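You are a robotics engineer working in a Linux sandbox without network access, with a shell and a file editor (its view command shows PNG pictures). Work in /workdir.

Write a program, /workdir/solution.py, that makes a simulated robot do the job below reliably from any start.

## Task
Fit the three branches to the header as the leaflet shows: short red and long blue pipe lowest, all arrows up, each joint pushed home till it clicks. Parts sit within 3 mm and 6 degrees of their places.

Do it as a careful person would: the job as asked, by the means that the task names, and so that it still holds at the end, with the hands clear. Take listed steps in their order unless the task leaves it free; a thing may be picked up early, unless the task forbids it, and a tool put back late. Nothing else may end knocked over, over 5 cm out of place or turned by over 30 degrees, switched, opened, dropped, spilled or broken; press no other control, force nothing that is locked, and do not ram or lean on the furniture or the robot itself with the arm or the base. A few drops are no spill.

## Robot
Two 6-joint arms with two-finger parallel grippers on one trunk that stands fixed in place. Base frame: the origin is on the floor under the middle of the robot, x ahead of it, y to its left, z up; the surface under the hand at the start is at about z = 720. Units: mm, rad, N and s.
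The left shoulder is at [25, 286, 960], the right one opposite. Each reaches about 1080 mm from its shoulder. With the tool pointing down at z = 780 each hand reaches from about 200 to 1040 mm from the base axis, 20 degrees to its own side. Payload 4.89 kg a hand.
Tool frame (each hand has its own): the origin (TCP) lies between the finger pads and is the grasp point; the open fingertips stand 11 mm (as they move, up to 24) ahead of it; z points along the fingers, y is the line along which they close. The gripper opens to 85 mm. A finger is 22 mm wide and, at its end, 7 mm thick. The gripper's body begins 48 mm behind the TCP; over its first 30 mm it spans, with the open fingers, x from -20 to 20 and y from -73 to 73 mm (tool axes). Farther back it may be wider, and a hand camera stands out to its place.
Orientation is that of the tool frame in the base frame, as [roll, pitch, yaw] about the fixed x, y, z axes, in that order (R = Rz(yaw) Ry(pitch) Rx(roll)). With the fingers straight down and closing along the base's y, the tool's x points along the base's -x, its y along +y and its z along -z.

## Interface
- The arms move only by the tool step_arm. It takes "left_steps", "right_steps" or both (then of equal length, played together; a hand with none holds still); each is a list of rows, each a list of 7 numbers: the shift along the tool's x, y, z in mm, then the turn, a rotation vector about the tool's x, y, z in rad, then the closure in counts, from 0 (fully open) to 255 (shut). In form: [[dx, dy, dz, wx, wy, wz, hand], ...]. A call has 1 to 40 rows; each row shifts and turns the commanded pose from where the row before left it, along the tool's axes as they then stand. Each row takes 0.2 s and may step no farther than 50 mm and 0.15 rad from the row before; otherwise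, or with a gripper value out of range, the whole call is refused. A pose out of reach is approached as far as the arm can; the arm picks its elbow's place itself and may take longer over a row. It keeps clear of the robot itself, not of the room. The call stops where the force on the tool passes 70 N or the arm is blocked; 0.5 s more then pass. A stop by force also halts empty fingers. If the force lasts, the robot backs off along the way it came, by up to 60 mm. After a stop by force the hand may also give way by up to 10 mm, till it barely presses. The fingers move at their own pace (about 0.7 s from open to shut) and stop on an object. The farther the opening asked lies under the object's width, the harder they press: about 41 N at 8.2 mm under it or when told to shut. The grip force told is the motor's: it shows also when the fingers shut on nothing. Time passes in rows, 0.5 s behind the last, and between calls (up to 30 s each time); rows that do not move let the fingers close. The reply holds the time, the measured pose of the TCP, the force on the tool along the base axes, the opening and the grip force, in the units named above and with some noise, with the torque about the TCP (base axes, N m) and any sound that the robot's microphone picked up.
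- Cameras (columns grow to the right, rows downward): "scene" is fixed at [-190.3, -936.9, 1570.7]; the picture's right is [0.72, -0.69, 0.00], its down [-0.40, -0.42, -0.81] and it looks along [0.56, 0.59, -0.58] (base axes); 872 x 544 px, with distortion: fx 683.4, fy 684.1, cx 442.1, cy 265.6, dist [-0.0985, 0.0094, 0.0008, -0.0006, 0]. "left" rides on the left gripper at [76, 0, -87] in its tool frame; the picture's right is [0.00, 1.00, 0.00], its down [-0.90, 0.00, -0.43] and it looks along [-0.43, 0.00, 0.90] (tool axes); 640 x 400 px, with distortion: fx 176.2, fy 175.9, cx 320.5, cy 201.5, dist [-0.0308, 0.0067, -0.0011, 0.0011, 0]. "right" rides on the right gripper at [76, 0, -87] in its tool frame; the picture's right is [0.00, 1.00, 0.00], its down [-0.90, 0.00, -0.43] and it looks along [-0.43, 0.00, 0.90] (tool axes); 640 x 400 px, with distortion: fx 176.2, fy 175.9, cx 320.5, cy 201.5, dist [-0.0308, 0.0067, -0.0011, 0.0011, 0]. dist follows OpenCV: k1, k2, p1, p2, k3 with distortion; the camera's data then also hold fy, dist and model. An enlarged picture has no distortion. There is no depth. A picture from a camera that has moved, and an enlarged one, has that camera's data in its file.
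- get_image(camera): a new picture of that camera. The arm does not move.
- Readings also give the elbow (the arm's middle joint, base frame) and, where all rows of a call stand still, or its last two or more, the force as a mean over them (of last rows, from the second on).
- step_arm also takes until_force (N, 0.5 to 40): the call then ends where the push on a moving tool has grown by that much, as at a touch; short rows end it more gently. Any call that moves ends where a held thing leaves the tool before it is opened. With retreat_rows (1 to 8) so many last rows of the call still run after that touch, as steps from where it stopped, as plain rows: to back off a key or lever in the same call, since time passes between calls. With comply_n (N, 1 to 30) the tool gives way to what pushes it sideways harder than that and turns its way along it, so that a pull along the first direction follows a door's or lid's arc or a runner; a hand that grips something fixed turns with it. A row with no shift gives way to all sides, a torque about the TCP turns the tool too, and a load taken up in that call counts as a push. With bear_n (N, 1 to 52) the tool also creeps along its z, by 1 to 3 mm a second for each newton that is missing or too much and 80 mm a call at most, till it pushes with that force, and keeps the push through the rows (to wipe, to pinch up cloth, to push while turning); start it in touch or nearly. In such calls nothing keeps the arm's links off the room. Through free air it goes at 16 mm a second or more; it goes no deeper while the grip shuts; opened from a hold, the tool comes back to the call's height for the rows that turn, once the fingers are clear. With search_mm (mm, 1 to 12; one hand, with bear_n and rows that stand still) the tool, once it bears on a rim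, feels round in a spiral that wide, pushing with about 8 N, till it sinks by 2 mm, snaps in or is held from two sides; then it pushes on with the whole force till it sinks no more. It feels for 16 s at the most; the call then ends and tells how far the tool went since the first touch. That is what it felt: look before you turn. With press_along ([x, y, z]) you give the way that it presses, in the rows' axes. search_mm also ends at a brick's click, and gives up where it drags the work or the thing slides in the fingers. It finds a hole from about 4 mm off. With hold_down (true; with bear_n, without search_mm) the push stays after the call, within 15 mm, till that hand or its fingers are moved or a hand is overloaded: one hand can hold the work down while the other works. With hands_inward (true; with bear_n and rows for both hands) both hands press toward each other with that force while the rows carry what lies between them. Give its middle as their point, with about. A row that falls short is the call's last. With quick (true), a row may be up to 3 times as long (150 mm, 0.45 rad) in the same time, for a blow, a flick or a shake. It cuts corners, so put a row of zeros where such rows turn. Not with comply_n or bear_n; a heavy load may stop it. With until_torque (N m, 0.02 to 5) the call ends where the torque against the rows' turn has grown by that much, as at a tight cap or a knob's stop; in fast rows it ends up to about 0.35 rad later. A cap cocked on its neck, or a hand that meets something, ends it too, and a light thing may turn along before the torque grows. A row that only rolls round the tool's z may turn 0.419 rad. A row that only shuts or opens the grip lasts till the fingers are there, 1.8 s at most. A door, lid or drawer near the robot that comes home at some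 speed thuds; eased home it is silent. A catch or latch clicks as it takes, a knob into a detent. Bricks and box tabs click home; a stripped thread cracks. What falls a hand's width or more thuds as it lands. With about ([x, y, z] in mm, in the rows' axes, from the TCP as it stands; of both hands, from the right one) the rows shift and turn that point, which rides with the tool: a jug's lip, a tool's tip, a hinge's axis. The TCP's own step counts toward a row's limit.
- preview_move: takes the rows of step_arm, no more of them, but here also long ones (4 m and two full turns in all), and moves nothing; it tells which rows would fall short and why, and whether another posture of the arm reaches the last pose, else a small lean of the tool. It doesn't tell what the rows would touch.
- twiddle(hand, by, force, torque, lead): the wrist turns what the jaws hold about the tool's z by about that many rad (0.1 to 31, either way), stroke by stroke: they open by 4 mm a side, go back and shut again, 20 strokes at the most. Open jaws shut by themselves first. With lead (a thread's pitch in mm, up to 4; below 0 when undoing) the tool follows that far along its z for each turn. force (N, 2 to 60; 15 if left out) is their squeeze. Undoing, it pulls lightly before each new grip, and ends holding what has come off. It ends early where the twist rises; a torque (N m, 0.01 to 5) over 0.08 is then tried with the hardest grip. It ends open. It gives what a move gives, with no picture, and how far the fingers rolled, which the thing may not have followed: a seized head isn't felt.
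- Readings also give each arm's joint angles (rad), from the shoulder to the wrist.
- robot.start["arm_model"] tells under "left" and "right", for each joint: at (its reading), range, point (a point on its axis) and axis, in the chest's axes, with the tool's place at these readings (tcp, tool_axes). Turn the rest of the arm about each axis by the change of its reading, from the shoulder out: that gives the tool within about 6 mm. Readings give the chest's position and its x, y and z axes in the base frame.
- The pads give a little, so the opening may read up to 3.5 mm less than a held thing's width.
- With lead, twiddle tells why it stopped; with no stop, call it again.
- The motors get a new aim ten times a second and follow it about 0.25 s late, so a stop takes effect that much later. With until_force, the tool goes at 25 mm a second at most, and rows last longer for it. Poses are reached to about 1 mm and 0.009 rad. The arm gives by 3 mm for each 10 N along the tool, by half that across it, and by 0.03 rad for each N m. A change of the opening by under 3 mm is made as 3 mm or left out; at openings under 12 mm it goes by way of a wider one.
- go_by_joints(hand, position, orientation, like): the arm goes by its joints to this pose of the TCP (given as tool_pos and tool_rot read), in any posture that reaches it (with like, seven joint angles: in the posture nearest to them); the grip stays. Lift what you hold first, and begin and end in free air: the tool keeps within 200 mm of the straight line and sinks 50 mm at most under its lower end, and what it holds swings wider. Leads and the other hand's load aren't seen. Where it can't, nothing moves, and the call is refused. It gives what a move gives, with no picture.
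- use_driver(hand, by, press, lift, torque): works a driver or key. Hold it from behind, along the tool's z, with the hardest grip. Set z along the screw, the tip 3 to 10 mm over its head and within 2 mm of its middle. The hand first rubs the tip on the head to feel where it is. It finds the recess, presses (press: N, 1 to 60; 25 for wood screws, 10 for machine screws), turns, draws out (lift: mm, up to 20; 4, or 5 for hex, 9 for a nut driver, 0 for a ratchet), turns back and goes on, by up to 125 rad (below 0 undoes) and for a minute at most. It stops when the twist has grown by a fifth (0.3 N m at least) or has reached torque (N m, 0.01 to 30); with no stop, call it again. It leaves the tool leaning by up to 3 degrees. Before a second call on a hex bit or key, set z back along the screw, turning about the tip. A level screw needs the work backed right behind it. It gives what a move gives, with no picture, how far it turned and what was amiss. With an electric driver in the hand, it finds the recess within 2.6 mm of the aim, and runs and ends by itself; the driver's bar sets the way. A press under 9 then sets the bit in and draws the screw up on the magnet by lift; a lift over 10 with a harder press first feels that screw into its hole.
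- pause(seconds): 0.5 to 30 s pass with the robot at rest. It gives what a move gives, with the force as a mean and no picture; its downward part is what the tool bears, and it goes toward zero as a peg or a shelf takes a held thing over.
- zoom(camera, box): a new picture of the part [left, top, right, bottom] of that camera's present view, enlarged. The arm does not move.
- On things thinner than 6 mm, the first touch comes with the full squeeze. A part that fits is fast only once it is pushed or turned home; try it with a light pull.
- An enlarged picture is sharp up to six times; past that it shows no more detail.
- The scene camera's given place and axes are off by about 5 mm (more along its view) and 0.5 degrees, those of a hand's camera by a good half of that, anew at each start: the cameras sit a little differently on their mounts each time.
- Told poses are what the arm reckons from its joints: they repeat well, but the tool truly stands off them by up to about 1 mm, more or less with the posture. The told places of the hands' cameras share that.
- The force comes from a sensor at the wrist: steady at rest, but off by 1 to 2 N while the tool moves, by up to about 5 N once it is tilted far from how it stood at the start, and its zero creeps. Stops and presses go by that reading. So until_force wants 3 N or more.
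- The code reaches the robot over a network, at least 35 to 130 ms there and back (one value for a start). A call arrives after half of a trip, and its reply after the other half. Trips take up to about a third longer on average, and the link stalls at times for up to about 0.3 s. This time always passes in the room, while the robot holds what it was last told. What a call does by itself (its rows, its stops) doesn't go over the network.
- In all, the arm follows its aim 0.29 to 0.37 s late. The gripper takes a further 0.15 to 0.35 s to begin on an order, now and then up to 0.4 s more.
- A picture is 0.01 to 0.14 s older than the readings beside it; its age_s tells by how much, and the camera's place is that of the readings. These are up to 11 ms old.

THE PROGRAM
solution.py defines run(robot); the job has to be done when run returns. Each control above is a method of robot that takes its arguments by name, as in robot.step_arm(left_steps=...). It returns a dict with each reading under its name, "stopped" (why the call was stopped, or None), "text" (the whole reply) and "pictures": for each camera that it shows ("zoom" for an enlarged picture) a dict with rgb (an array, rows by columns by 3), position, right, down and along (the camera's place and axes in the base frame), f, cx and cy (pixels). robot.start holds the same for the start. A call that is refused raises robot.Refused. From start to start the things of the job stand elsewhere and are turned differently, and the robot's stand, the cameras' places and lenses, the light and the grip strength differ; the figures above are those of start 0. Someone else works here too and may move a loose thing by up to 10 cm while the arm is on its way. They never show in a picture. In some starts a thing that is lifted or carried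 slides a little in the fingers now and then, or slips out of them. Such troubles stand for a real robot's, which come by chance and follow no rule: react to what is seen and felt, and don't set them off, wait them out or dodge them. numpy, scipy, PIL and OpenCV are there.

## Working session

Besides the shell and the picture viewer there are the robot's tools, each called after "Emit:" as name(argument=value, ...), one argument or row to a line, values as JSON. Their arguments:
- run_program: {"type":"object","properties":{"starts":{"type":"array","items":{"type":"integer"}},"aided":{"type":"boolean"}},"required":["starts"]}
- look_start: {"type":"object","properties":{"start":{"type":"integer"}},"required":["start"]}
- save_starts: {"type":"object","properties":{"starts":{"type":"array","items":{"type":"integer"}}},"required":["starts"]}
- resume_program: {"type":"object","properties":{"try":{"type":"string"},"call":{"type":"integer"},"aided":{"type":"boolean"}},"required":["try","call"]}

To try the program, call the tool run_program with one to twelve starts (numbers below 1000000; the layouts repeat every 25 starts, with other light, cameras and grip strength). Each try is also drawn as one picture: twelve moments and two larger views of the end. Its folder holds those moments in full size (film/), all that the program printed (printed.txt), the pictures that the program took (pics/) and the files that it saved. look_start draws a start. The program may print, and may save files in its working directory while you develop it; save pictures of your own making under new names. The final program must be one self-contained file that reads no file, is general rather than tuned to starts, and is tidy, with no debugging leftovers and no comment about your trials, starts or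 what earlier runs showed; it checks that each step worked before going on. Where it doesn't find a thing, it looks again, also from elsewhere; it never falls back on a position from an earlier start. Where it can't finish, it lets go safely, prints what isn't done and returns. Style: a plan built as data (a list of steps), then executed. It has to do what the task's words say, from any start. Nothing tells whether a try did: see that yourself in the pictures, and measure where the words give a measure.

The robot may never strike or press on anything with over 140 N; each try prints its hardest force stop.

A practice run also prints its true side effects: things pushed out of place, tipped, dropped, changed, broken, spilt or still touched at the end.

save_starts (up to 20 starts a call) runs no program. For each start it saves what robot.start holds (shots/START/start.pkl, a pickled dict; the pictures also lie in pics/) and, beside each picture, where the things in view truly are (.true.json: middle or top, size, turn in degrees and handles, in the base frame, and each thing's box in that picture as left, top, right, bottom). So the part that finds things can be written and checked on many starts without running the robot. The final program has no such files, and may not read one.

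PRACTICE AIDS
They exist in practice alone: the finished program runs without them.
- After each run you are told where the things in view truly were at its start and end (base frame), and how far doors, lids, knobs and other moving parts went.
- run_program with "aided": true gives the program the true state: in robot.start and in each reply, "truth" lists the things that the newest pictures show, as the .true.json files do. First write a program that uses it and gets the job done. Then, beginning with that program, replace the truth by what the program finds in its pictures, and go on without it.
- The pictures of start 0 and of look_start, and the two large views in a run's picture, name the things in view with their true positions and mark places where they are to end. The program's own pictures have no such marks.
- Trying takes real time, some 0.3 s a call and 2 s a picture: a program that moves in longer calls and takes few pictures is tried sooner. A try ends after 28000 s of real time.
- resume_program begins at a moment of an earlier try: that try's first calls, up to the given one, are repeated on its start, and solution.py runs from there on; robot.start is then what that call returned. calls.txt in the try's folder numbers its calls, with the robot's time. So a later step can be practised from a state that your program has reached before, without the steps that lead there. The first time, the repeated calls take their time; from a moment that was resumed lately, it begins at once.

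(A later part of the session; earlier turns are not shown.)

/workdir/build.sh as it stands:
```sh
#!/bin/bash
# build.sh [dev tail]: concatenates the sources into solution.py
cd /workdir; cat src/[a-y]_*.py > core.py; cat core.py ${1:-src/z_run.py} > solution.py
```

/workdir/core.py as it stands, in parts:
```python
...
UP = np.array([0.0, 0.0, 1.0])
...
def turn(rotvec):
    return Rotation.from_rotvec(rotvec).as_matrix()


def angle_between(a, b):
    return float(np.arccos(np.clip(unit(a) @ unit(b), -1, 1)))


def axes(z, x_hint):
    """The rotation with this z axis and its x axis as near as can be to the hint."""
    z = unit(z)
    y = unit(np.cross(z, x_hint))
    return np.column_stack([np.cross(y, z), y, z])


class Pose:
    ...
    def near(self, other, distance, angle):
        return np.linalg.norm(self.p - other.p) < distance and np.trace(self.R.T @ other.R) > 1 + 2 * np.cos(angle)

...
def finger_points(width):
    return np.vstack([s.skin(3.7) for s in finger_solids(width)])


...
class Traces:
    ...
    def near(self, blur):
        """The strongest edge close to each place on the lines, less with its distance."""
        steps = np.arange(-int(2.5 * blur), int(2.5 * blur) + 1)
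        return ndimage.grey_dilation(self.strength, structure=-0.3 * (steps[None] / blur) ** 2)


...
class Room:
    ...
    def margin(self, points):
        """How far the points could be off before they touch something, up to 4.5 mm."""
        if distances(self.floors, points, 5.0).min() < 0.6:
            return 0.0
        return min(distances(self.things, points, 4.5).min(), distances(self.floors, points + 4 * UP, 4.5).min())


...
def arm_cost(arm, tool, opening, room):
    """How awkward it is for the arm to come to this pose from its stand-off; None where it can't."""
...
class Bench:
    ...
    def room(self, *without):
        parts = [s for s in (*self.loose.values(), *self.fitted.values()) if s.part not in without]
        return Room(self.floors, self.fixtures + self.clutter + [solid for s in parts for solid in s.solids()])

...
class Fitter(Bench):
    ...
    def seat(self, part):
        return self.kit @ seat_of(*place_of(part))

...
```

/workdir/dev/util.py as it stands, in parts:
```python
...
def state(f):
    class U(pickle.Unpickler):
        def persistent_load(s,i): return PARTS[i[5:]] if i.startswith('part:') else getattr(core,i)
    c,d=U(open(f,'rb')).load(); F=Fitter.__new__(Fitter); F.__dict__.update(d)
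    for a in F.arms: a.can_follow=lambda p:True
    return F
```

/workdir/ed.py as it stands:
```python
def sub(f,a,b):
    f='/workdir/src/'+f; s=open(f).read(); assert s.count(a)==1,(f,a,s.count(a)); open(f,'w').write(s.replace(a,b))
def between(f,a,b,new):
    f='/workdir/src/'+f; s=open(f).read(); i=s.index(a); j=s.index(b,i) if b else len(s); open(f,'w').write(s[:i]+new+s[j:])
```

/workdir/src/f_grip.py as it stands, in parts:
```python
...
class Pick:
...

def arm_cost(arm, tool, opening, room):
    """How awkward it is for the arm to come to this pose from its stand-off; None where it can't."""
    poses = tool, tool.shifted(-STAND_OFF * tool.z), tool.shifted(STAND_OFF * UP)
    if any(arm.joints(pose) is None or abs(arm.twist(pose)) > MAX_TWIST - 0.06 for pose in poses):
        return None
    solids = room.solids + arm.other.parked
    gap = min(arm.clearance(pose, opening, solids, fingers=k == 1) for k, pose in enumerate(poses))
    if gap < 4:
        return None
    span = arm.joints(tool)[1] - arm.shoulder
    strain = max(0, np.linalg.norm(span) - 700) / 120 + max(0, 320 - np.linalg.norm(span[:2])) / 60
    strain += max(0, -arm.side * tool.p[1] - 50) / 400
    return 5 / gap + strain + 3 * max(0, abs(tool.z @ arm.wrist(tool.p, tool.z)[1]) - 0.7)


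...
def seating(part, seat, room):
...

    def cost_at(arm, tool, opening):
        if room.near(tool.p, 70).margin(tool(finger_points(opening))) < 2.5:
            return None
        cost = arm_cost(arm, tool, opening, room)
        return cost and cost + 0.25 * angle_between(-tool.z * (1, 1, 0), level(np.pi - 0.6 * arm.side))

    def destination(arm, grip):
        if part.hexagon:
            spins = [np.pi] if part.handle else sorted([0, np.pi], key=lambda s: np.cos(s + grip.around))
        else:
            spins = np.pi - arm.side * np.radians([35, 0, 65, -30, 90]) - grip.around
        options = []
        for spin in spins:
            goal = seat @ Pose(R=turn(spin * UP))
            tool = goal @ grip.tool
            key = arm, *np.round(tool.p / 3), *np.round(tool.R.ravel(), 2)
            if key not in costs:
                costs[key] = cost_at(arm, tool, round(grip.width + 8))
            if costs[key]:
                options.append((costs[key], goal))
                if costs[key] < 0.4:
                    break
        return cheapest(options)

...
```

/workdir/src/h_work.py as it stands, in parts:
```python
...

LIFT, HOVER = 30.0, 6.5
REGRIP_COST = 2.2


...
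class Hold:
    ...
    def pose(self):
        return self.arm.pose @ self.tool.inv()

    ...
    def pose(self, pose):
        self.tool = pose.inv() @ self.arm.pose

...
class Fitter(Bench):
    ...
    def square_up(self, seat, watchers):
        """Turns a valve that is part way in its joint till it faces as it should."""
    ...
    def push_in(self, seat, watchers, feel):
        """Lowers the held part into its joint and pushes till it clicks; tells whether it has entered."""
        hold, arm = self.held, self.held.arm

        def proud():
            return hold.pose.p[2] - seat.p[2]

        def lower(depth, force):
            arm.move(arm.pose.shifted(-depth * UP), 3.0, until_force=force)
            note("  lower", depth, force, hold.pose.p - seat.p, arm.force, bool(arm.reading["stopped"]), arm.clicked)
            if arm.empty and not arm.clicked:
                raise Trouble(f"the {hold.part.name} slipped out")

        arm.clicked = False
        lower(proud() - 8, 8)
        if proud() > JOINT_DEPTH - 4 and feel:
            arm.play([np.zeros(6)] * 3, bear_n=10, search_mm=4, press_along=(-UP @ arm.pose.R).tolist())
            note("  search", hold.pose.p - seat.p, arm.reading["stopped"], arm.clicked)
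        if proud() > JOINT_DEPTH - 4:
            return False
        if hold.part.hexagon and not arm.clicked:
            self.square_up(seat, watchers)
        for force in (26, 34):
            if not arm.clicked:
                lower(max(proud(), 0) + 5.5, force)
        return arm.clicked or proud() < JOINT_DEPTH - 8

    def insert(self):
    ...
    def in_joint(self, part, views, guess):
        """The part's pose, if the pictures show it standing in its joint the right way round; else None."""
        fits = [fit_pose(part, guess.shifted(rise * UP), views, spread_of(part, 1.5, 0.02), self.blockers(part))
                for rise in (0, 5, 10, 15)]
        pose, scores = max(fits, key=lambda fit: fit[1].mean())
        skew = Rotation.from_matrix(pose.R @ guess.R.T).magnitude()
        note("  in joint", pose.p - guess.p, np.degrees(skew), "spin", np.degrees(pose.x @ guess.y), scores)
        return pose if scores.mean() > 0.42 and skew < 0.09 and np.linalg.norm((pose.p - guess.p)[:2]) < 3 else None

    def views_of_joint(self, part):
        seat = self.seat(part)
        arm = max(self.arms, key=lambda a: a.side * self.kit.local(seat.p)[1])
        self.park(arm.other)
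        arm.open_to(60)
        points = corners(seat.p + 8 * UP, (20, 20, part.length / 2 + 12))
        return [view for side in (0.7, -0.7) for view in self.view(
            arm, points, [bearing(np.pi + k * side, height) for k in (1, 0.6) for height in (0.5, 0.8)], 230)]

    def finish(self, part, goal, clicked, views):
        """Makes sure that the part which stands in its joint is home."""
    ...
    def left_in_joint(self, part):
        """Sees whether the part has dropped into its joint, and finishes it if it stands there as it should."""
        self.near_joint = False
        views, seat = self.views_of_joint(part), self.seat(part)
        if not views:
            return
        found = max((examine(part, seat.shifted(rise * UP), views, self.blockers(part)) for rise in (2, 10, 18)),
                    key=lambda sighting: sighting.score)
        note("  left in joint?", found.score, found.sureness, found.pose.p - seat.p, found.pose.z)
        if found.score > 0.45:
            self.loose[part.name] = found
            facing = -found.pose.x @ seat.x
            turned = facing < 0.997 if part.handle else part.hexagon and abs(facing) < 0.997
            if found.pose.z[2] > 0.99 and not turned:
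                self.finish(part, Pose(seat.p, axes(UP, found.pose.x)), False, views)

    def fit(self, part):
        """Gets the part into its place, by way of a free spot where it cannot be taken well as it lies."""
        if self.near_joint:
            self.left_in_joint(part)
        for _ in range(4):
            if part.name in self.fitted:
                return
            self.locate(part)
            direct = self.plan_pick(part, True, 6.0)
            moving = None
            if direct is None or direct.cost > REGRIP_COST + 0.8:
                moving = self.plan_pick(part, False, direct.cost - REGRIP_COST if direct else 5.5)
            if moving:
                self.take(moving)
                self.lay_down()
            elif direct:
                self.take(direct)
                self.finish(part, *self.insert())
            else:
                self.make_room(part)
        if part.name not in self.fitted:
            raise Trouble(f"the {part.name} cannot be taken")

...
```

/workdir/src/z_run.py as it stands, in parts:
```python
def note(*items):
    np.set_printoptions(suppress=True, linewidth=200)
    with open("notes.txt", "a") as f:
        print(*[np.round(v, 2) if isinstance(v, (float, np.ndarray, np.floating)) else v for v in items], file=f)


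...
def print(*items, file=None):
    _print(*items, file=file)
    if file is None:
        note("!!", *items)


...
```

```bash
cd /workdir && ls runs | tail -15; for s in 31 26 34; do echo "--- $s"; awk '/== fit the ball valve/,/== fit the reducer/' runs/020_start$s/notes.txt | cut -c1-220; done
```

```text
015_start30
015_start35
016_start27
017_start27
018_start25
019_start26
019_start27
019_start35
020_start26
020_start27
020_start31
020_start32
020_start33
020_start34
020_start36
--- 31
== fit the ball valve to the blue branch 349.5
  inspect ball valve [  38.06 -342.66   26.03] [1.   0.05 0.01] 0.79 0.6
  pick ball valve right Grip 3.04 s 24.93 th 48.0 reach 2 False open 43
  last look [ 0.16 -0.17  0.  ] [0.73]
  down [-0.5  -0.48  0.09] False [ 1.1  0.2 -0.2]
  shut 26.4 27.0 [1.1 0.2 0. ] 28.5
  in hand [ 0.18 -0.19  0.28] 1.0 [0.87]
  way 4 [0] 109 [ 78.  93.  93.  93.  83.  73.  83.  93.  83.  83.  90.  97. 113. 113. 137. 183. 228. 243. 247.]
  in hand [ 0.37 -0.45  0.87] 0.29 [0.86]
  line up [ 0.03 -0.3  -0.21] 1.26 [0.83 0.55] base [-0.4   0.52 -0.22] [0.77 0.74]
  lower 20.44 8 [-0.1   0.34  8.44] [ 1.9 -0.4 -0.8] False False
  spin 0.19 [0.8  0.61]
  lower 13.94 26 [0.36 0.52 0.93] [ 1.4 -0.7 16.3] False False
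  lower 6.43 34 [ 0.2   0.83 -1.68] [-0.8 -0.6 24.5] False True
  in joint [-0.32  0.56  0.34] 3.62 spin -3.62 [0.8  0.68]
== fit the check valve to the red branch 431.6
  faces [ nan  nan 0.89 0.01 0.89  nan]
  inspect check valve [ -49.73 -367.46   26.73] [0.61 0.8  0.01] 0.84 0.63
  pick check valve right Grip 2.99 s -8.86 th 62.0 reach 6 False open 44
  last look [ 0.49 -0.44 -0.  ] [0.9]
  down [ 0.43 -0.07 -0.08] False [ 0.9  1.  -0.9]
  shut 27.6 28.0 [ 0.2  0.9 -0.4] 28.8
  in hand [-0.68 -0.18  0.51] 0.17 [0.88]
  way 4 [0] 120 [ 70.  70.  70.  80.  90.  90.  80.  70.  80.  80.  80.  70.  70.  70.  70.  70.  77. 118. 162. 180.]
  in hand [-0.27  0.73  1.08] 0.79 [0.85]
  line up [-0.06 -0.8  -0.42] 1.08 [0.77 0.67] base [0.6  0.01 0.1 ] [0.79 0.87]
  lower 20.58 8 [-0.23 -0.38  7.68] [-0.7  0.9 -1.7] False False
  spin 1.0 [0.75 0.66]
  spin 0.15 [0.72 0.65]
  lower 13.4 26 [-0.13  0.19  1.51] [-3.4 -1.9 16.6] False False
  lower 7.01 34 [-0.25  0.18  0.16] [-5.1 -5.7 29.3] False True
  in joint [ 0.45 -0.19  0.64] 0.34 spin -0.33 [0.87 0.68]
== fit the reducer to the white branch 522.5
--- 26
== fit the ball valve to the blue branch 470.9
  inspect ball valve [ -16.36 -383.93   15.72] [-1.   -0.02  0.  ] 0.75 0.62
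  pick ball valve right Grip 1.34 s 29.47 th 90.0 reach 4 False open 43
  last look [ 0.15 -0.34 -0.  ] [0.73]
  down [ 0.72 -0.41  0.14] False [0.5 0.  1.1]
  shut 26.4 27.0 [ 0.8 -0.1  1.3] 38.8
  in hand [0.02 0.49 0.76] 0.71 [0.74]
  way 4 [0] 30 [73. 86. 86. 86. 76.]
  in hand [-1.07 -0.16 -0.13] 0.49 [0.75]
  laid [ 0.52  0.8  -0.08] True [  48.   -228.     26.01]
  inspect ball valve [  48.08 -227.06   26.5 ] [ 0. -1.  0.] 0.75 0.63
  pick ball valve right Grip 2.37 s 29.47 th 62.0 reach 4 False open 43
  last look [ 0.11 -0.2   0.  ] [0.73]
  down [-0.02 -0.04  0.01] False [ 0.4 -0.9  1.4]
  shut 26.9 27.0 [ 0.7 -0.9  1.7] 38.7
  in hand [-0.05  0.31  0.58] 0.97 [0.86]
  way 4 [0] 79 [ 74. 114. 114. 114. 114. 114. 134. 134. 134. 134. 174. 219. 244. 246.]
  in hand [-0.34 -0.82  0.2 ] 0.41 [0.76]
  line up [ 0.97 -1.01 -1.46] 0.98 [0.76 0.74] base [-0.08  0.17  0.68] [0.87 0.94]
  line up [-0.22  0.1   0.58] 0.58 [0.79 0.72] base [-0.2   0.13 -0.04] [0.72 0.79]
  lower 20.33 8 [ 0.44 -0.3   8.23] [-0.4 -2.1  1. ] False False
  spin 0.29 [0.77 0.7 ]
  lower 13.73 26 [-0.06 -0.32  1.31] [ 0.7 -3.2 20.3] False False
  lower 6.81 34 [ 0.52  0.35 -2.36] [-1.  -1.7 25.4] False True
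  in joint [0.01 0.2  0.64] 0.33 spin 0.17 [0.77 0.72]
== fit the check valve to the red branch 582.9
  faces [ nan  nan 0.9  0.19 0.92  nan]
  inspect check valve [  48.06 -344.09   26.22] [0.03 1.   0.  ] 0.84 0.64
  pick check valve right Grip 0.92 s -26.57 th 75.0 reach 6 False open 43
  last look [-0.13 -0.13  0.  ] [0.77]
  down [-0.53 -0.32 -0.27] False [-0.3  1.4  0.4]
  shut 26.9 27.0 [-0.3  1.6  0.6] 39.0
  in hand [-0.5  -0.39  0.04] 0.73 [0.72]
  way 4 [0] 39 [68. 74. 74. 64. 64. 64. 64.]
  in hand [-3.23  0.77  1.45] 2.04 [0.7]
  laid [-0.15 -0.53 -0.2 ] False [  48.   -228.     26.01]
  faces [ nan  nan 0.9  0.13 0.93  nan]
  inspect check valve [  48.08 -225.74   26.73] [-0. -1.  0.] 0.86 0.65
  pick check valve right Grip 2.54 s 26.57 th 48.0 reach 6 False open 43
  last look [-0.11 -1.19  0.  ] [0.7]
  down [-0.34 -0.72 -0.14] False [ 0.5 -2.   1.1]
  shut 26.9 27.0 [ 0.  -1.2  1.7] 38.7
  in hand [-0.43  0.35  1.66] 1.76 [0.85]
  way 4 [0] 110 [ 70.  70.  70.  85. 130. 130. 130. 115.  80.  90.  90. 110. 126. 150. 128. 170. 195. 220. 220.]
  in hand [ 0.26 -0.6  -0.05] 0.3 [0.55]
  line up [1.34 0.39 0.47] 1.59 [0.65 0.77] base [ 0.54  0.31 -0.52] [0.01 0.83]
  line up [-1.9   0.04 -1.8 ] 0.14 [0.74 0.74] base [1.47 0.54 1.13] [0.   0.88]
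  line up [0.82 1.02 0.73] 0.37 [0.72 0.77] base [ 0.56  0.36 -0.46] [0.   0.83]
  line up [0.25 0.31 0.19] 0.6 [0.76 0.75] base [ 0.48  0.36 -0.39] [0.   0.78]
  lower 20.1 8 [-0.21 -0.02  8.44] [ 3.4 -1.6  2.5] False False
  spin -0.52 [0.   0.77]
  lower 13.94 26 [-0.59  0.44  2.08] [ 2.  -2.2 18.7] False False
  lower 7.58 34 [-0.22  0.16 -2.8 ] [ 3.8 -0.2 25.4] False True
  in joint [ 2.28  0.72 -0.69] 0.5 spin -0.26 [0.   0.76]
  in joint [-0.16  0.13  0.82] 0.21 spin -0.2 [0.76 0.71]
== fit the reducer to the white branch 734.4
--- 34
== fit the ball valve to the blue branch 383.4
  inspect ball valve [ 131.85 -341.65   26.  ] [0.79 0.62 0.01] 0.75 0.61
  pick ball valve right Grip 2.02 s 29.47 th 62.0 reach 4 False open 43
  last look [ 0.24 -0.16  0.  ] [0.71]
  down [-0.13  0.09  0.12] False [ 0.3 -1.1 -1.3]
  shut 26.6 27.0 [-0.1 -0.7 -1. ] 36.7
  in hand [0.18 0.52 0.51] 1.07 [0.8]
  way 4 [0] 61 [ 74.  88.  94.  94. 111. 138. 182. 219. 224. 244. 247.]
  in hand [-0.2 -1.1  1.1] 0.47 [0.81]
  line up [-0.25 -1.   -1.04] 1.41 [0.75 0.59] base [ 0.09 -0.34  0.99] [0.7  0.74]
  line up [ 0.79 -0.94  0.  ] 0.33 [0.75 0.56] base [ 0.32 -0.32  0.8 ] [0.72 0.71]
  line up [0.24 0.76 0.07] 0.52 [0.76 0.56] base [ 0.14 -0.35  0.74] [0.71 0.74]
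  lower 20.53 8 [-0.18 -0.17  8.75] [ 0.8  1.7 -3. ] False False
  spin 0.63 [0.77 0.56]
  lower 14.25 26 [ 0.4  -0.29  0.89] [ 0.3  2.2 11.3] False False
  lower 6.39 34 [ 0.37 -0.31 -3.57] [ 1.6  2.9 17.5] False False
  in joint [ 0.34 -0.13  2.45] 1.47 spin -1.44 [0.77 0.64]
  pressed [ 0.78 -0.53 -2.71] [-0.6  0.3  3.9] True True
  in joint [ 0.66 -0.57  0.7 ] 0.84 spin -0.84 [0.66 0.67]
== fit the check valve to the red branch 483.0
  faces [ 0.9    nan   nan   nan  0.89 -0.01]
  inspect check valve [  35.29 -419.67   14.18] [ 0.94 -0.35  0.  ] 0.78 0.63
  pick check valve right Grip 2.18 s 26.57 th 48.0 reach 6 False open 43
  last look [ 0.48 -0.51 -0.  ] [0.71]
  down [-0.39 -0.2  -0.52] False [ 0.5 -0.5 -1.7]
  shut 26.6 27.0 [ 0.4 -0.5 -1.5] 37.0
  in hand [-0.66  0.18  2.02] 2.35 [0.85]
  way 4 [0] 134 [ 58.  58.  58.  58.  58.  58.  58.  58.  68.  68.  68.  88.  88. 114. 118. 111. 128. 158. 158. 178. 195. 218. 218.]
  in hand [ 0.08 -0.49  0.05] 0.99 [0.6]
  line up [-0.53  1.61  1.47] 3.0 [0.54 0.73] base [ 0.47  0.06 -0.19] [0.01 0.87]
  line up [-0.1  -0.06  0.38] 0.9 [0.71 0.74] base [ 0.56  0.21 -0.45] [0.   0.79]
  lower 20.17 8 [-0.04 -0.05  8.17] [ 0.   1.4 -2.4] False False
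  spin -0.21 [0.   0.76]
  lower 13.67 26 [0.63 0.33 1.86] [-1.1  1.2 12.4] False False
  lower 7.36 34 [ 0.6   0.91 -3.43] [ 0.1  0.5 17.6] False False
  in joint [1.69 0.48 1.16] 0.04 spin -0.03 [0.   0.72]
  in joint [-0.1   0.04  2.35] 0.38 spin 0.07 [0.75 0.67]
  pressed [-0.21 -0.1  -2.41] [-0.6  0.6  0.1] True True
  in joint [ 0.47 -0.32  0.58] 0.25 spin 0.1 [0.51 0.72]
== fit the reducer to the white branch 613.5
```

```bash
cd /workdir && for s in 26 34; do echo "--- $s"; awk '/== fit the short blue/,/== fit the long red/' runs/020_start$s/notes.txt | cut -c1-220; done; echo; awk '/== fit the white stop/,0' runs/020_start27/notes.txt | cut -c1-220; cat dev/util.py dev/t_plan.py dev/tail_drop.py dev/shim.py
```

```text
--- 26
== fit the short blue pipe to the blue branch 801.2
  inspect short blue pipe [138.85 255.42  22.91] [ 0.27 -0.96 -0.01] 1.02 0.48
  pick short blue pipe left Grip 0.6 s 2.31 th 62.0 reach 4 False open 38
  last look [-0.13 -0.03  0.  ] [1.03]
  down [ 0.35  0.65 -0.06] False [2.  0.7 1.5]
  shut 21.6 22.0 [2.3 0.6 0.9] 39.3
  in hand [-0.09  0.75  0.2 ] 0.62 [0.97]
!! fit the short blue pipe to the blue branch: the short blue pipe does not sit well in the fingers
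  way 4 [0] 99 [103.  76.  90.  95. 140. 150. 130.  85.  70.  60.  50.  50.  94. 110.  72.  50.  50.]
  in hand [ 0.65 -0.15  0.33] 0.52 [0.98]
  laid [-0.29  0.06 -0.31] True [-176.   76.   11.]
== fit the short blue pipe to the blue branch 863.1
  found long red pipe [-89.53  33.15  21.85] [ 0.32  0.95 -0.02] 0.88 0.23
  found short blue pipe [-175.55   76.51   10.56] [ 0.7   0.71 -0.  ] 0.95 0.32
  found thin grey pipe [  9.78 319.68  59.8 ] [-0.01  0.01  1.  ] 0.69 0.17
  found blue stop end [-92.79 -83.46  25.51] [ 0.72 -0.69  0.05] 0.79 0.69
  found white stop end [ -74.88 -301.42   23.46] [0.8  0.59 0.03] 0.74 0.2
  inspect short blue pipe [-175.6    76.38   10.88] [ 0.7   0.71 -0.  ] 1.01 0.44
  pick short blue pipe right Grip 0.82 s 6.92 th 69.0 reach 6 False open 38
  last look [ 0.2   0.21 -0.  ] [1.]
  down [ 0.52 -0.48 -0.58] False [0.2 1.1 1.2]
  shut 21.6 22.0 [0.7 1.6 1.2] 38.9
  in hand [ 0.11 -0.49  0.29] 0.69 [0.99]
  way 4 [0] 49 [ 59.  59.  69. 104. 142. 187. 232. 269. 268.]
  in hand [-0.94  0.38 -0.01] 0.24 [0.95]
  line up [-0.64  0.02 -0.12] 0.68 [0.94 0.66] base [-0.13 -0.11  0.08] [0.74 0.7 ]
  lower 20.83 8 [0.34 0.55 7.43] [-0.9 -2.5  1.5] False False
  lower 12.93 26 [0.11 0.31 1.58] [-1.6 -4.1 15.8] False False
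  lower 7.08 34 [-0.63 -0.27  0.58] [-1.5 -4.6 30.9] False True
  in joint [-0.07  0.07  0.52] 0.3 spin 0.0 [1.11 0.71]
== fit the long red pipe to the red branch 972.5
--- 34
== fit the short blue pipe to the blue branch 691.0
  inspect short blue pipe [-104.35  110.69   22.68] [-0.68 -0.73 -0.01] 0.8 0.43
  pick short blue pipe left Grip 0.57 s 2.31 th 62.0 reach 4 False open 38
  last look [1.58 0.04 0.  ] [0.99]
  down [-0.29  0.27  0.29] False [-0.8 -1.5  1.3]
  shut 21.5 22.0 [-1.3 -1.6  0.8] 36.6
  in hand [ 0.23  1.87 -0.32] 0.52 [0.88]
!! fit the short blue pipe to the blue branch: the short blue pipe does not sit well in the fingers
  way 4 [0] 61 [103.  59.  69.  69.  69.  69.  69.  69.  59.  59.  49.]
  in hand [-1.19  0.28 -0.43] 0.48 [0.89]
  laid [-0.05 -0.19 -0.41] True [-176.   60.   11.]
== fit the short blue pipe to the blue branch 755.7
  found long red pipe [-211.64  375.57   10.66] [ 0.05 -1.   -0.  ] 0.87 0.31
  found short blue pipe [-174.41   59.92   13.38] [0.71 0.71 0.  ] 0.83 0.34
  found thin grey pipe [ 10.68 318.28  60.32] [-0.01  0.02  1.  ] 0.64 0.04
  found red stop end [ -31.13 -235.09   26.29] [0.37 0.93 0.05] 0.88 0.7
  found blue stop end [-118.31  -87.3    27.11] [0.68 0.74 0.01] 0.8 0.63
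  found white stop end [-104.36 -176.43   21.39] [ 0.82 -0.55  0.14] 0.75 0.22
  inspect short blue pipe [-173.96   59.9     9.99] [ 0.71  0.7  -0.  ] 0.94 0.44
  pick short blue pipe right Grip 0.95 s 6.92 th 62.0 reach 4 False open 38
  last look [-0.13  0.13  0.  ] [0.97]
  down [ 0.92 -0.01  0.12] False [-0.5 -0.2 -0.4]
  shut 21.5 22.0 [-0.7 -0.3 -0.7] 37.1
  in hand [0.02 0.28 0.12] 0.4 [0.98]
  way 4 [0] 51 [ 59.  69.  69.  89. 136. 181. 226. 264. 269.]
  in hand [ 0.28 -0.24  0.94] 0.28 [0.93]
  line up [-0.61 -0.77  0.07] 0.52 [0.92 0.67] base [-0.33 -0.37  0.44] [0.66 0.71]
  lower 20.32 8 [-0.11  0.1   8.22] [-0.8  2.9 -0.6] False False
  lower 13.72 26 [-0.4   0.12  1.29] [-0.9  2.1 12.8] False False
  lower 6.79 34 [0.22 0.1  0.26] [-2.3  1.1 23.1] False True
  in joint [-0.57 -0.19  0.73] 0.37 spin 0.0 [1.05 0.75]
== fit the long red pipe to the red branch 865.3

== fit the white stop end to the white branch 1173.3
  inspect white stop end [-101.58  -28.76   22.39] [ 0.81 -0.58  0.02] 0.79 0.2
  pick white stop end right Grip 0.46 s 0.0 th 105.0 reach 6 False open 36
  last look [ 0.22  0.18 -0.  ] [0.64]
  down [ 0.64  0.35 -0.37] False [ 0.5 -0.3  0.5]
  shut 0.0 20.0 [ 0.8  0.  -0.1] 31.0
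!! fit the white stop end to the white branch: the grip on the white stop end is not sound
== fit the white stop end to the white branch 1226.0
  found white stop end [-68.53 -93.29  23.  ] [-0.19 -0.98  0.06] 0.65 0.05
  inspect white stop end [-67.54 -92.6   22.54] [-0.18 -0.98  0.05] 0.74 0.25
  pick white stop end left Grip 2.59 s 5.0 th 75.0 reach 2 False open 36
  last look [-0.35 -0.21 -0.01] [0.74]
  down [0.56 0.1  0.67] False [-0.5 -0.2  0.1]
  shut 19.9 19.6 [-0.6 -0.3  0.1] 38.0
  in hand [-1.1   0.53  1.69] 2.37 [0.66]
  way 4 [0] 39 [73. 73. 73. 68. 63. 53. 53.]
  in hand [-0.22 -0.49  0.09] 0.27 [0.67]
  laid [-0.28  0.02  0.12] True [-176.   -100.     10.77]
  inspect white stop end [-173.13 -102.67   10.96] [ 0.  1. -0.] 0.82 0.31
  pick white stop end right Grip 1.68 s 0.0 th 62.0 reach 4 False open 36
  last look [-0.14  0.26 -0.  ] [0.77]
  down [-0.05 -0.16  0.2 ] False [ 1.   0.2 -0.4]
  shut 19.9 20.0 [ 0.5  0.2 -0.4] 37.6
  in hand [ 0.73 -0.32 -0.53] 1.62 [0.74]
  way 4 [0] 53 [ 59.  59.  59.  76. 121. 166. 211. 256. 279.]
  in hand [-0.47  1.09  1.05] 0.33 [0.8]
  line up [-0.17 -0.19 -0.71] 0.86 [0.84 0.59] base [0.35 0.13 0.55] [0.84 0.78]
  lower 20.11 8 [0.57 0.31 8.01] [ 1.6 -1.4  1.7] False False
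  lower 13.51 26 [0.03 0.4  1.21] [ 1.5 -1.  18.8] False False
  lower 6.71 34 [-0.08  0.26  0.28] [ 0.6 -3.1 30.6] False True
  in joint [0.31 0.27 1.27] 0.52 spin -0.0 [0.81 0.74]
== clear the hands 1393.2
!! All three branches are fitted.
import sys; sys.path.insert(0,'/workdir')
import pickle,glob,time,numpy as np,cv2
from core import *
np.set_printoptions(precision=2,suppress=True,linewidth=200)
class FakeArm:
    def __init__(s,name): s.name=name; s.mount=Pose(); s.cast=None
def load(f,tags=None):
    D=pickle.load(open(f,'rb')); arms={n:FakeArm(n) for n in ('left','right')}; V={}
    for t,d in D['log']:
        if tags and t not in tags and t!='over': continue
        a=arms[d['name']]; a.pose=Pose(d['p'],d['R']); a.width=d['width']
        V.setdefault(t,[]).append(View(d['pic'],a))
    return D,arms,V
FILES=sorted(glob.glob('/workdir/runs/01[01]*/data.pkl'))
def overlay(view,items,scale=1,crop=None,text=''):
    im=np.clip(view.rgb,0,255).astype(np.uint8)[...,::-1].copy()
    im=cv2.resize(im,None,fx=scale,fy=scale,interpolation=cv2.INTER_CUBIC)
    alluv=[]
    for shape,pose in items:
        P,T,C=shape.outline(pose.local(view.camera.p)); uv=(view.project(pose(P))+.5)*scale-.5; alluv.append(uv)
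        for u,v in uv:
            if abs(u)<1e4 and abs(v)<1e4: cv2.circle(im,(int(u*16),int(v*16)),14,(0,255,255),-1,cv2.LINE_AA,4)
    if crop:
        c=(alluv[0].min(0)+alluv[0].max(0))/2; im=cv2.getRectSubPix(im,crop,tuple(map(float,np.round(c))))
    cv2.putText(im,text,(2,12),0,.42,(0,255,0),1)
    return im
def sheet(ims,cols,f='/workdir/v/a.png'):
    h=max(i.shape[0] for i in ims); w=max(i.shape[1] for i in ims)
    ims=[np.pad(i,((0,h-i.shape[0]),(0,w-i.shape[1]),(0,0))) for i in ims]
    while len(ims)%cols: ims.append(ims[0]*0)
    cv2.imwrite(f,np.vstack([np.hstack(ims[i:i+cols]) for i in range(0,len(ims),cols)]))
import core
core.note=lambda *a:print(*[np.round(v,2) if isinstance(v,(float,np.ndarray,np.floating)) else v for v in a])
def state(f):
    class U(pickle.Unpickler):
        def persistent_load(s,i): return PARTS[i[5:]] if i.startswith('part:') else getattr(core,i)
    c,d=U(open(f,'rb')).load(); F=Fitter.__new__(Fitter); F.__dict__.update(d)
    for a in F.arms: a.can_follow=lambda p:True
    return F
from t_parts import *
PO={**pickle.load(open('poses0.pkl','rb')),**pickle.load(open('poses6.pkl','rb'))}
class Rb: start=pickle.load(open('/workdir/shots/0/start.pkl','rb'))
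def setup(f):
    D,arms,V=load(f,['over','survey']); kit,m=CAL[f]
    for n,a in arms.items(): a.mount=m[n]
    F=Fitter(Rb); F.furnish(kit,V['over'])
    for a in F.arms: a.can_follow=lambda p:True
    F.loose={n:Sighting(PARTS[n],p,1,1) for n,p in PO[f].items()}
    F.loose['thin grey pipe'].pose=kit@Pose((10,320,60))
    known=F.blockers(None)[1:]+[LABEL.placed(kit)]
    F.clutter=[Clutter(Chart(kit,(-400,340),(-660,660),2,V['survey'],lambda c:ground(c)+AXIS_HEIGHT,known))]
    return F
def put(a,pose,width=22):
    a.reading=dict(a.reading); a.reading[a.name+'_tool_pos']=pose.p; a.reading[a.name+'_tool_rot']=Rotation.from_matrix(pose.R).as_euler('xyz'); a.reading[a.name+'_gripper_width']=width
if __name__=='__main__':
  for f in FILES[int(sys.argv[1]):int(sys.argv[2])]:
    F=setup(f); row=[]; t0=time.time(); kit=F.kit
    for layer in range(4):
        for br in ('blue','red','white'):
            part=PARTS[BRANCHES[br][layer]]; s=F.loose[part.name]
            p=F.plan_pick(part,True,6.0); m=None
            if p is None or p.cost>3: m=F.plan_pick(part,False,p.cost-2.2 if p else 5.5)
            if m: row.append('M%.1f%s'%(m.cost,type(m.grip).__name__[0]))
            elif p: row.append('%.1f%s'%(p.cost,p.arm.name[0]))
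            else: row.append('\n     NONE %s %s %s drag:%s\n'%(part.name,kit.local(s.pose.p).round(),s.pose.z.round(2),bool(drag_for(s,F.arms,F.room(part)))))
            del F.loose[part.name]; F.fitted[part.name]=Sighting(part,F.seat(part)@Pose(R=turn(np.pi*UP)),1,1)
    print(f[-11:-9],*row,'t%.0f'%(time.time()-t0),flush=True)


def run(robot):
    f = Fitter(robot)
    f.find_header(); f.survey(SURVEYS[0])
    names = ["long red pipe", "short red pipe", "short blue pipe", "long blue pipe", "thick grey pipe"]
    # elevation of the axis (deg), lowest point's height over the table, kit x, kit y, speed
    trials = [(0, 40, -170, 150, 160), (0, 40, -170, 150, 60), (45, 40, -170, 150, 0), (45, 130, -170, 150, 0), (90, 130, -170, 150, 0),
              (85, 230, -170, 150, 0), (70, 130, -85, 50, 0), (88, 115, -8, 95, 0), (88, 92, -4, 95, 0), (88, 130, -20, 50, 60), (0, 130, -170, 150, 0), (20, 230, -170, 150, 0)]
    for k, (el, h, x, y, v) in enumerate(trials):
      try:
        part = PARTS[names[0]]
        try:
            f.locate(part)
        except Trouble:
            names.pop(0); part = PARTS[names[0]]; f.locate(part)
        pick = best_pick(f.loose[part.name], True, f.arms[:1], f.room(part), f.to_seat(part), 9.0)
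        if pick is None:
            names.append(names.pop(0)); print("no pick", part.name); continue
        f.take(pick); hold = f.held; arm = hold.arm
        e = np.radians(el)
        head = np.radians(150)
        z = np.cos(e) * level(head + np.pi) * -1 + np.sin(e) * UP
        R = axes(z, UP if el < 60 else level(head) * 1.0) if el < 60 else axes(z, -np.sin(e) * level(head) * -1 + 0 * UP)
        R = axes(np.cos(e) * level(head + np.pi) + np.sin(e) * UP, np.cos(e) * UP + np.sin(e) * level(head)) @ turn(-hold.around * UP)
        pose = Pose(f.kit((x, y, h - (part.points @ R.T)[:, 2].min())), R)
        way = level(head + np.pi / 2) * (1 if v else 0)
        way = way if way[1] < 0 else -way
        if el > 60 and v: way = np.array([0, -1., 0])
        f.travel(arm, pose.shifted(-way * v * 0.6) @ hold.tool, hold.tool.local(part.points))
        arm.closure = 255
        rows = [list(arm.pose.R.T @ way * v * 0.2) + [0, 0, 0, c] for c in (255, 140, 140, 140, 140)]
        arm.reading = robot.step_arm(left_steps=[[float(q) for q in r[:6]] + [r[6]] for r in rows]); arm.closure = 140
        t0 = arm.reading["time_s"]; seen = []
        for _ in range(4):
            r = robot.get_image(camera="right"); r2 = robot.get_image(camera="left"); r3 = robot.get_image(camera="scene")
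            tr = [t for q in (r, r2, r3) for t in q.get("truth", []) if t["name"] == part.name]
            seen.append((f.kit.local(tr[0]["centre"]).round() - (x, y, 0)).tolist() + [tr[0]["tilt"]] if tr else None)
            robot.pause(seconds=0.7)
        print("trial", (el, h, x, y, v), part.name, seen)
        f.held = None; arm.move(arm.pose.shifted(100 * UP)); arm.open_to(60); f.stale = True
      except Trouble as t:
        print("trouble", k, t); f.recover()


def shim(robot):
    import pickle
    if "arm_model" not in robot.start or "left" not in robot.start.get("pictures", {}):
        s = pickle.load(open("/workdir/shots/4/start.pkl", "rb"))
        robot.start.setdefault("arm_model", s["arm_model"])
        robot.start["pictures"] = s["pictures"]
```

```bash
cd /workdir/dev && cat > t_seat.py <<'EOF'
from util import *
for s in (26,34):
    for k in (1,2,3):
        try: F=state(f'/workdir/runs/020_start{s}/state{k}.pkl')
        except Exception as e: continue
        if not F.held or 'short blue' not in F.held.part.name: continue
        hold=F.held; part=hold.part; arm=hold.arm; room=F.room(part); seat=F.seat(part)
        g=F.tried[-1].grip
        for name,grip in (('plan',g),('hold',hold)):
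            for a in (35,0,65,-30,90):
                spin=np.pi-arm.side*np.radians(a)-grip.around
                tool=seat@Pose(R=turn(spin*UP))@grip.tool
                op=round(grip.width+8)
                print(s,name,a,op,round(room.near(tool.p,70).margin(tool(finger_points(op))),2),arm_cost(arm,tool,op,room), grip.tool.p)
EOF
python3 t_seat.py
```

```text
26 plan 35 30 2.58 0.1557969687849624 [18.04  0.   11.9 ]
26 plan 0 30 2.58 0.34790756021900837 [18.04  0.   11.9 ]
26 plan 65 30 2.58 0.2708011796751942 [18.04  0.   11.9 ]
26 plan -30 30 2.58 0.652109050917591 [18.04  0.   11.9 ]
26 plan 90 30 2.58 0.7510635823137585 [18.04  0.   11.9 ]
26 hold 35 30 2.08 0.15592293602225732 [18.41 -0.02 11.58]
26 hold 0 30 2.08 0.37402970046080514 [18.41 -0.02 11.58]
26 hold 65 30 2.08 0.2779373208294019 [18.41 -0.02 11.58]
26 hold -30 30 2.08 0.6586995943834923 [18.41 -0.02 11.58]
26 hold 90 30 2.08 0.7589950991799035 [18.41 -0.02 11.58]
34 plan 35 30 2.58 0.15579696878496246 [18.04  0.   11.9 ]
34 plan 0 30 2.58 0.15579696878496274 [18.04  0.   11.9 ]
34 plan 65 30 2.58 0.4414509838472841 [18.04  0.   11.9 ]
34 plan -30 30 2.58 0.5652308825571548 [18.04  0.   11.9 ]
34 plan 90 30 2.58 0.7566958592748684 [18.04  0.   11.9 ]
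34 hold 35 30 2.16 0.1608779428474036 [17.07  1.52 12.16]
34 hold 0 30 2.16 0.1608779428474039 [17.07  1.52 12.16]
34 hold 65 30 2.16 0.42965199594874465 [17.07  1.52 12.16]
34 hold -30 30 2.16 0.5569422402564751 [17.07  1.52 12.16]
34 hold 90 30 2.16 0.74722093675783 [17.07  1.52 12.16]
```

```bash
cd /workdir && cat ed.py && python3 - <<'EOF'
from ed import *
sub('f_grip.py','''def arm_cost(arm, tool, opening, room):''','''def arm_cost(arm, tool, opening, room, least_gap=4.0):''')
sub('f_grip.py','''    if gap < 4:
        return None
    span''','''    if gap < least_gap:
        return None
    span''')
sub('f_grip.py','''    def cost_at(arm, tool, opening):
        if room.near(tool.p, 70).margin(tool(finger_points(opening))) < 2.5:
            return None
        cost = arm_cost(arm, tool, opening, room)
''','''    def cost_at(arm, tool, opening, spare):
        if room.near(tool.p, 70).margin(tool(finger_points(opening))) < 1.0 + spare:
            return None
        cost = arm_cost(arm, tool, opening, room, 2.5 + spare)
''')
sub('f_grip.py','''cost_at(arm, tool, round(grip.width + 8))''','''cost_at(arm, tool, round(grip.width + 8), spare=3.0 if isinstance(grip, Grip) else 0.0)''')
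sub('h_work.py','''        """Lowers the held part into its joint and pushes till it clicks; tells whether it has entered."""''',
'''        """Lowers the held part into its joint and pushes till it clicks; tells whether it has entered.

        A valve would slide and turn in the fingers, so it is only set on its catch, to be pressed from above.
        """''')
sub('h_work.py','''        if hold.part.hexagon and not arm.clicked:
            self.square_up(seat, watchers)
        for force in (26, 34):
            if not arm.clicked:
                lower(max(proud(), 0) + 5.5, force)
''','''        if hold.part.hexagon and not arm.clicked:
            lower(proud() - 1.5, 8)
            self.square_up(seat, watchers)
        for force in (26, 34):
            if not arm.clicked and not hold.part.hexagon:
                lower(max(proud(), 0) + 5.5, force)
''')
EOF
cd dev && ../build.sh && (python3 t_plan.py 0 6 > /tmp/p0.txt & python3 t_plan.py 6 12 > /tmp/p1.txt; wait; cat /tmp/p0.txt /tmp/p1.txt)
```

```text
def sub(f,a,b):
    f='/workdir/src/'+f; s=open(f).read(); assert s.count(a)==1,(f,a,s.count(a)); open(f,'w').write(s.replace(a,b))
def between(f,a,b,new):
    f='/workdir/src/'+f; s=open(f).read(); i=s.index(a); j=s.index(b,i) if b else len(s); open(f,'w').write(s[:i]+new+s[j:])
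25 1.1l 0.6l M1.1G 2.1r 2.9l 0.7r 0.4r 1.7l 0.8l 1.1r 0.5r 0.4r t24
26 0.3l M0.8G M2.1E M1.4G M0.9G 0.8r 0.6l 2.4l 0.7l 1.6r M1.2G 2.5r t43
27 0.7l M0.7G M1.8G M2.1G 2.4l 1.0r 0.6l 1.3r 0.8l 0.4r 1.4r M0.4G t58
28 0.8l M0.8G M0.9G M0.9G M0.9G 0.5r 0.4l 0.7l 0.7l 1.3r 0.6r 0.6r t25
29 0.9l 1.0r 0.8r 2.7r 1.4l 0.5r M0.5G 1.9l 0.5l 0.4r 0.7r 0.6r t27
30 0.7l 1.6r M1.6G 2.4r 2.0r 1.7l M3.8G 1.4l 0.7l 1.0r 1.6r 0.7r t50
31 1.9l 0.9r 3.3l 2.7r 3.0r 0.6r 1.0l 0.3l 0.7l 1.1r 1.5r 0.8r t32
32 1.6l M1.7E 1.9l 1.8r 1.8l 0.5r 0.8r 1.2l 0.5l 1.2r 0.7r 0.3r t21
33 0.8l 2.0l 2.9l 2.4r M0.8G 1.0r 0.5l 2.8l 0.7l 0.8r 0.5r 2.0r t48
34 0.9l 0.7l M0.5G 2.0r 2.2r 1.4l 0.4l 1.8r 0.5l 1.0l 1.4r 0.6r t36
35 0.3l 0.6l 1.4l M0.8G 1.9r 0.5r 0.9l 0.5l 0.7l 0.6r M0.9G 0.6r t45
36 1.8l 3.6l 0.7l 0.9r 1.6l 0.6r 0.8l 0.8l 0.5l 0.9r M0.4G 1.2l t45
```

```bash
cd /workdir && python3 - <<'EOF'
from ed import *
sub('h_work.py','''LIFT, HOVER = 30.0, 6.5
''','''LIFT, HOVER = 30.0, 6.5
MAX_SPIN = 0.05
''')
between('h_work.py','''        skew = Rotation.from_matrix(pose.R @ guess.R.T).magnitude()
        note("  in joint"''','''    def views_of_joint''','''        note("  in joint", pose.p - guess.p, np.degrees(angle_between(pose.z, UP)), "spin", np.degrees(pose.x @ guess.y), scores)
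        upright = pose.z[2] > 0.996 and np.linalg.norm((pose.p - guess.p)[:2]) < 3
        return pose if scores.mean() > 0.42 and upright and abs(pose.x @ guess.y) < MAX_SPIN else None

''')
between('h_work.py','''            facing = -found.pose.x @ seat.x''','''    def fit(self''','''            turned = part.hexagon and abs(found.pose.x @ seat.y) > MAX_SPIN or part.handle and found.pose.x @ seat.x > 0
            if found.pose.z[2] > 0.99 and not turned:
                self.finish(part, Pose(seat.p, axes(UP, found.pose.x)), False, views)

''')
EOF
./build.sh
```

```text
(no output)
```

Emit:
run_program(
  starts=[56,55,50,53],
)

```text
start 56: the program ran to its end; ended at 1134 s after 650 calls; force stops 0; side effects: none; picture: runs/021_start56/film.png
truly, at the start (base frame, mm): short red pipe middle [420.0, 79.0, 731.0], turned 54.0 degrees; check valve middle [538.0, -397.0, 746.0], turned -107.0 degrees; long red pipe middle [482.0, 189.0, 743.0], turned 157.0 degrees; red stop end middle [511.0, -158.0, 746.0], turned -93.0 degrees; long blue pipe middle [502.0, 367.0, 731.0], turned 86.0 degrees; ball valve middle [626.0, -367.0, 747.0], turned -86.0 degrees; short blue pipe middle [608.0, 359.0, 738.0], turned 45.0 degrees; blue stop end middle [495.0, -311.0, 746.0], turned -128.0 degrees; thick grey pipe middle [650.0, 338.0, 743.0], turned -97.0 degrees; pipe reducer middle [798.0, -378.0, 733.0], turned -170.0 degrees; thin grey pipe middle [598.0, 290.0, 780.0], turned -90.0 degrees; white stop end middle [556.0, -317.0, 742.0], turned -68.0 degrees; air vent middle [560.0, 474.0, 762.0], turned -90.0 degrees; air vent middle [560.0, 546.0, 762.0], turned -90.0 degrees; blue thermometer middle [498.0, 474.0, 743.0], turned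 -90.0 degrees; square parts block middle [529.0, 510.0, 733.0], turned -90.0 degrees
truly, at the end (base frame, mm): short red pipe middle [588.0, 65.0, 815.0], turned -143.0 degrees; check valve middle [588.0, 65.0, 860.0], turned 90.0 degrees; long red pipe middle [588.0, 65.0, 917.0], turned 156.0 degrees; red stop end middle [588.0, 65.0, 957.0], turned -175.0 degrees; long blue pipe middle [588.0, -30.0, 826.0], turned 72.0 degrees; ball valve middle [581.0, -30.0, 885.0], turned -89.0 degrees; short blue pipe middle [588.0, -30.0, 934.0], turned 139.0 degrees; blue stop end middle [588.0, -30.0, 963.0], turned 155.0 degrees; thick grey pipe middle [588.0, -125.0, 815.0], turned -126.0 degrees; pipe reducer middle [588.0, -125.0, 855.0], turned 139.0 degrees; thin grey pipe middle [588.0, -125.0, 906.0], turned 23.0 degrees; white stop end middle [588.0, -125.0, 946.0], turned -127.0 degrees; red thermometer middle [498.0, 546.0, 743.0], turned -90.0 degrees; blue thermometer middle [498.0, 474.0, 743.0], turned -90.0 degrees; blue valve cap middle [483.0, 615.0, 735.0], turned -90.0 degrees; air vent middle [560.0, 546.0, 762.0], turned -90.0 degrees
All three branches are fitted.

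start 55: the program ran to its end; ended at 1814 s after 1523 calls; force stops 0; side effects: none; picture: runs/021_start55/film.png
truly, at the start (base frame, mm): short red pipe middle [450.0, 203.0, 743.0], turned -104.0 degrees; check valve middle [449.0, 50.0, 746.0], turned 179.0 degrees; long red pipe middle [670.0, 393.0, 743.0], turned -30.0 degrees; red stop end middle [674.0, -196.0, 746.0], turned -73.0 degrees; long blue pipe middle [588.0, 512.0, 731.0], turned -90.0 degrees; ball valve middle [606.0, -282.0, 746.0], turned 117.0 degrees; short blue pipe middle [662.0, 337.0, 743.0], turned 143.0 degrees; blue stop end middle [509.0, -180.0, 746.0], turned -15.0 degrees; thick grey pipe middle [435.0, 351.0, 743.0], turned -160.0 degrees; pipe reducer middle [437.0, -255.0, 745.0], turned -86.0 degrees; thin grey pipe middle [548.0, 390.0, 780.0], turned -90.0 degrees; white stop end middle [449.0, -214.0, 742.0], turned -114.0 degrees; header kit board middle [548.0, 70.0, 737.0], turned -90.0 degrees; header stand middle [538.0, 70.0, 768.0], turned -90.0 degrees; air vent middle [510.0, 574.0, 762.0], turned -90.0 degrees; blue thermometer middle [448.0, 574.0, 743.0], turned -90.0 degrees
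truly, at the end (base frame, mm): short red pipe middle [538.0, 165.0, 815.0], turned 161.0 degrees; check valve middle [538.0, 165.0, 860.0], turned 90.0 degrees; long red pipe middle [538.0, 165.0, 917.0], turned 80.0 degrees; red stop end middle [538.0, 165.0, 957.0], turned 91.0 degrees; long blue pipe middle [538.0, 70.0, 826.0], turned 180.0 degrees; ball valve middle [531.0, 70.0, 885.0], turned -90.0 degrees; short blue pipe middle [538.0, 70.0, 934.0], turned -153.0 degrees; blue stop end middle [538.0, 70.0, 963.0], turned -132.0 degrees; thick grey pipe middle [538.0, -25.0, 815.0], turned -134.0 degrees; pipe reducer middle [538.0, -25.0, 855.0], turned -167.0 degrees; thin grey pipe middle [538.0, -25.0, 906.0], turned 15.0 degrees; white stop end middle [538.0, -25.0, 946.0], turned -115.0 degrees; blue thermometer middle [448.0, 574.0, 743.0], turned -90.0 degrees; air vent middle [510.0, 574.0, 762.0], turned -90.0 degrees; red thermometer middle [448.0, 646.0, 743.0], turned -90.0 degrees; air vent middle [510.0, 646.0, 762.0], turned -90.0 degrees
fit the ball valve to the blue branch: the part slipped out of the right hand
fit the reducer to the white branch: no free way for the left hand
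fit the reducer to the white branch: no free way for the left hand
fit the reducer to the white branch: no free way for the left hand
fit the short blue pipe to the blue branch: the short blue pipe has moved
fit the red stop end to the red branch: the part slipped out of the right hand
All three branches are fitted.

start 50: the program ran to its end; ended at 1281 s after 765 calls; force stops 0; side effects: none; picture: runs/021_start50/film.png
truly, at the start (base frame, mm): short red pipe middle [775.0, 260.0, 743.0], turned 6.0 degrees; check valve middle [487.0, -147.0, 734.0], turned 144.0 degrees; long red pipe middle [570.0, 134.0, 743.0], turned -113.0 degrees; red stop end middle [475.0, -505.0, 733.0], turned -33.0 degrees; long blue pipe middle [529.0, 250.0, 743.0], turned -26.0 degrees; ball valve middle [627.0, -379.0, 746.0], turned 130.0 degrees; short blue pipe middle [550.0, -65.0, 743.0], turned 36.0 degrees; blue stop end middle [428.0, -295.0, 734.0], turned 19.0 degrees; thick grey pipe middle [532.0, 118.0, 743.0], turned 81.0 degrees; pipe reducer middle [702.0, -380.0, 744.0], turned 23.0 degrees; thin grey pipe middle [648.0, 240.0, 780.0], turned -90.0 degrees; white stop end middle [468.0, -321.0, 730.0], turned -158.0 degrees; header stand middle [638.0, -80.0, 768.0], turned -90.0 degrees; header kit board middle [648.0, -80.0, 737.0], turned -90.0 degrees
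truly, at the end (base frame, mm): short red pipe middle [638.0, 15.0, 815.0], turned 155.0 degrees; check valve middle [638.0, 15.0, 860.0], turned 90.0 degrees; long red pipe middle [638.0, 15.0, 917.0], turned 154.0 degrees; red stop end middle [638.0, 15.0, 957.0], turned 145.0 degrees; long blue pipe middle [638.0, -80.0, 826.0], turned 157.0 degrees; ball valve middle [632.0, -80.0, 885.0], turned -89.0 degrees; short blue pipe middle [638.0, -80.0, 934.0], turned -120.0 degrees; blue stop end middle [638.0, -80.0, 963.0], turned -159.0 degrees; thick grey pipe middle [638.0, -175.0, 815.0], turned -157.0 degrees; pipe reducer middle [638.0, -175.0, 855.0], turned -130.0 degrees; thin grey pipe middle [638.0, -175.0, 906.0], turned 38.0 degrees; white stop end middle [638.0, -175.0, 946.0], turned 5.0 degrees; blue valve cap middle [533.0, 565.0, 735.0], turned -90.0 degrees; red thermometer middle [548.0, 496.0, 743.0], turned -90.0 degrees; blue valve cap middle [533.0, 630.0, 735.0], turned -90.0 degrees; blue thermometer middle [548.0, 424.0, 743.0], turned -90.0 degrees
fit the red stop end to the red branch: the part slipped out of the right hand
All three branches are fitted.

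start 53: the program ran to its end; ended at 1288 s after 747 calls; force stops 0; side effects: none; picture: runs/021_start53/film.png
truly, at the start (base frame, mm): short red pipe middle [763.0, 262.0, 743.0], turned -14.0 degrees; check valve middle [663.0, -328.0, 746.0], turned 177.0 degrees; long red pipe middle [537.0, 203.0, 743.0], turned 3.0 degrees; red stop end middle [468.0, -346.0, 733.0], turned 147.0 degrees; long blue pipe middle [528.0, 317.0, 743.0], turned -53.0 degrees; ball valve middle [794.0, -299.0, 742.0], turned -23.0 degrees; short blue pipe middle [545.0, 82.0, 743.0], turned -44.0 degrees; blue stop end middle [717.0, -423.0, 733.0], turned -102.0 degrees; thick grey pipe middle [592.0, 175.0, 743.0], turned -116.0 degrees; pipe reducer middle [571.0, -277.0, 745.0], turned 33.0 degrees; thin grey pipe middle [648.0, 290.0, 780.0], turned -90.0 degrees; white stop end middle [616.0, -320.0, 742.0], turned 176.0 degrees; header stand middle [638.0, -30.0, 768.0], turned -90.0 degrees; header kit board middle [648.0, -30.0, 737.0], turned -90.0 degrees; leaflet middle [905.0, -7.0, 853.0], turned -92.0 degrees; air vent middle [610.0, 474.0, 762.0], turned -90.0 degrees
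truly, at the end (base frame, mm): short red pipe middle [638.0, 65.0, 815.0], turned 134.0 degrees; check valve middle [638.0, 65.0, 860.0], turned -90.0 degrees; long red pipe middle [638.0, 65.0, 917.0], turned 145.0 degrees; red stop end middle [638.0, 65.0, 957.0], turned 36.0 degrees; long blue pipe middle [638.0, -30.0, 826.0], turned 133.0 degrees; ball valve middle [632.0, -30.0, 885.0], turned -90.0 degrees; short blue pipe middle [638.0, -30.0, 934.0], turned 100.0 degrees; blue stop end middle [638.0, -30.0, 963.0], turned -96.0 degrees; thick grey pipe middle [638.0, -125.0, 815.0], turned -133.0 degrees; pipe reducer middle [638.0, -125.0, 855.0], turned -129.0 degrees; thin grey pipe middle [638.0, -125.0, 906.0], turned 22.0 degrees; white stop end middle [638.0, -125.0, 946.0], turned -133.0 degrees; red thermometer middle [548.0, 546.0, 743.0], turned -90.0 degrees; blue valve cap middle [533.0, 615.0, 735.0], turned -90.0 degrees; blue thermometer middle [548.0, 474.0, 743.0], turned -90.0 degrees; air vent middle [610.0, 546.0, 762.0], turned -90.0 degrees
All three branches are fitted.
```

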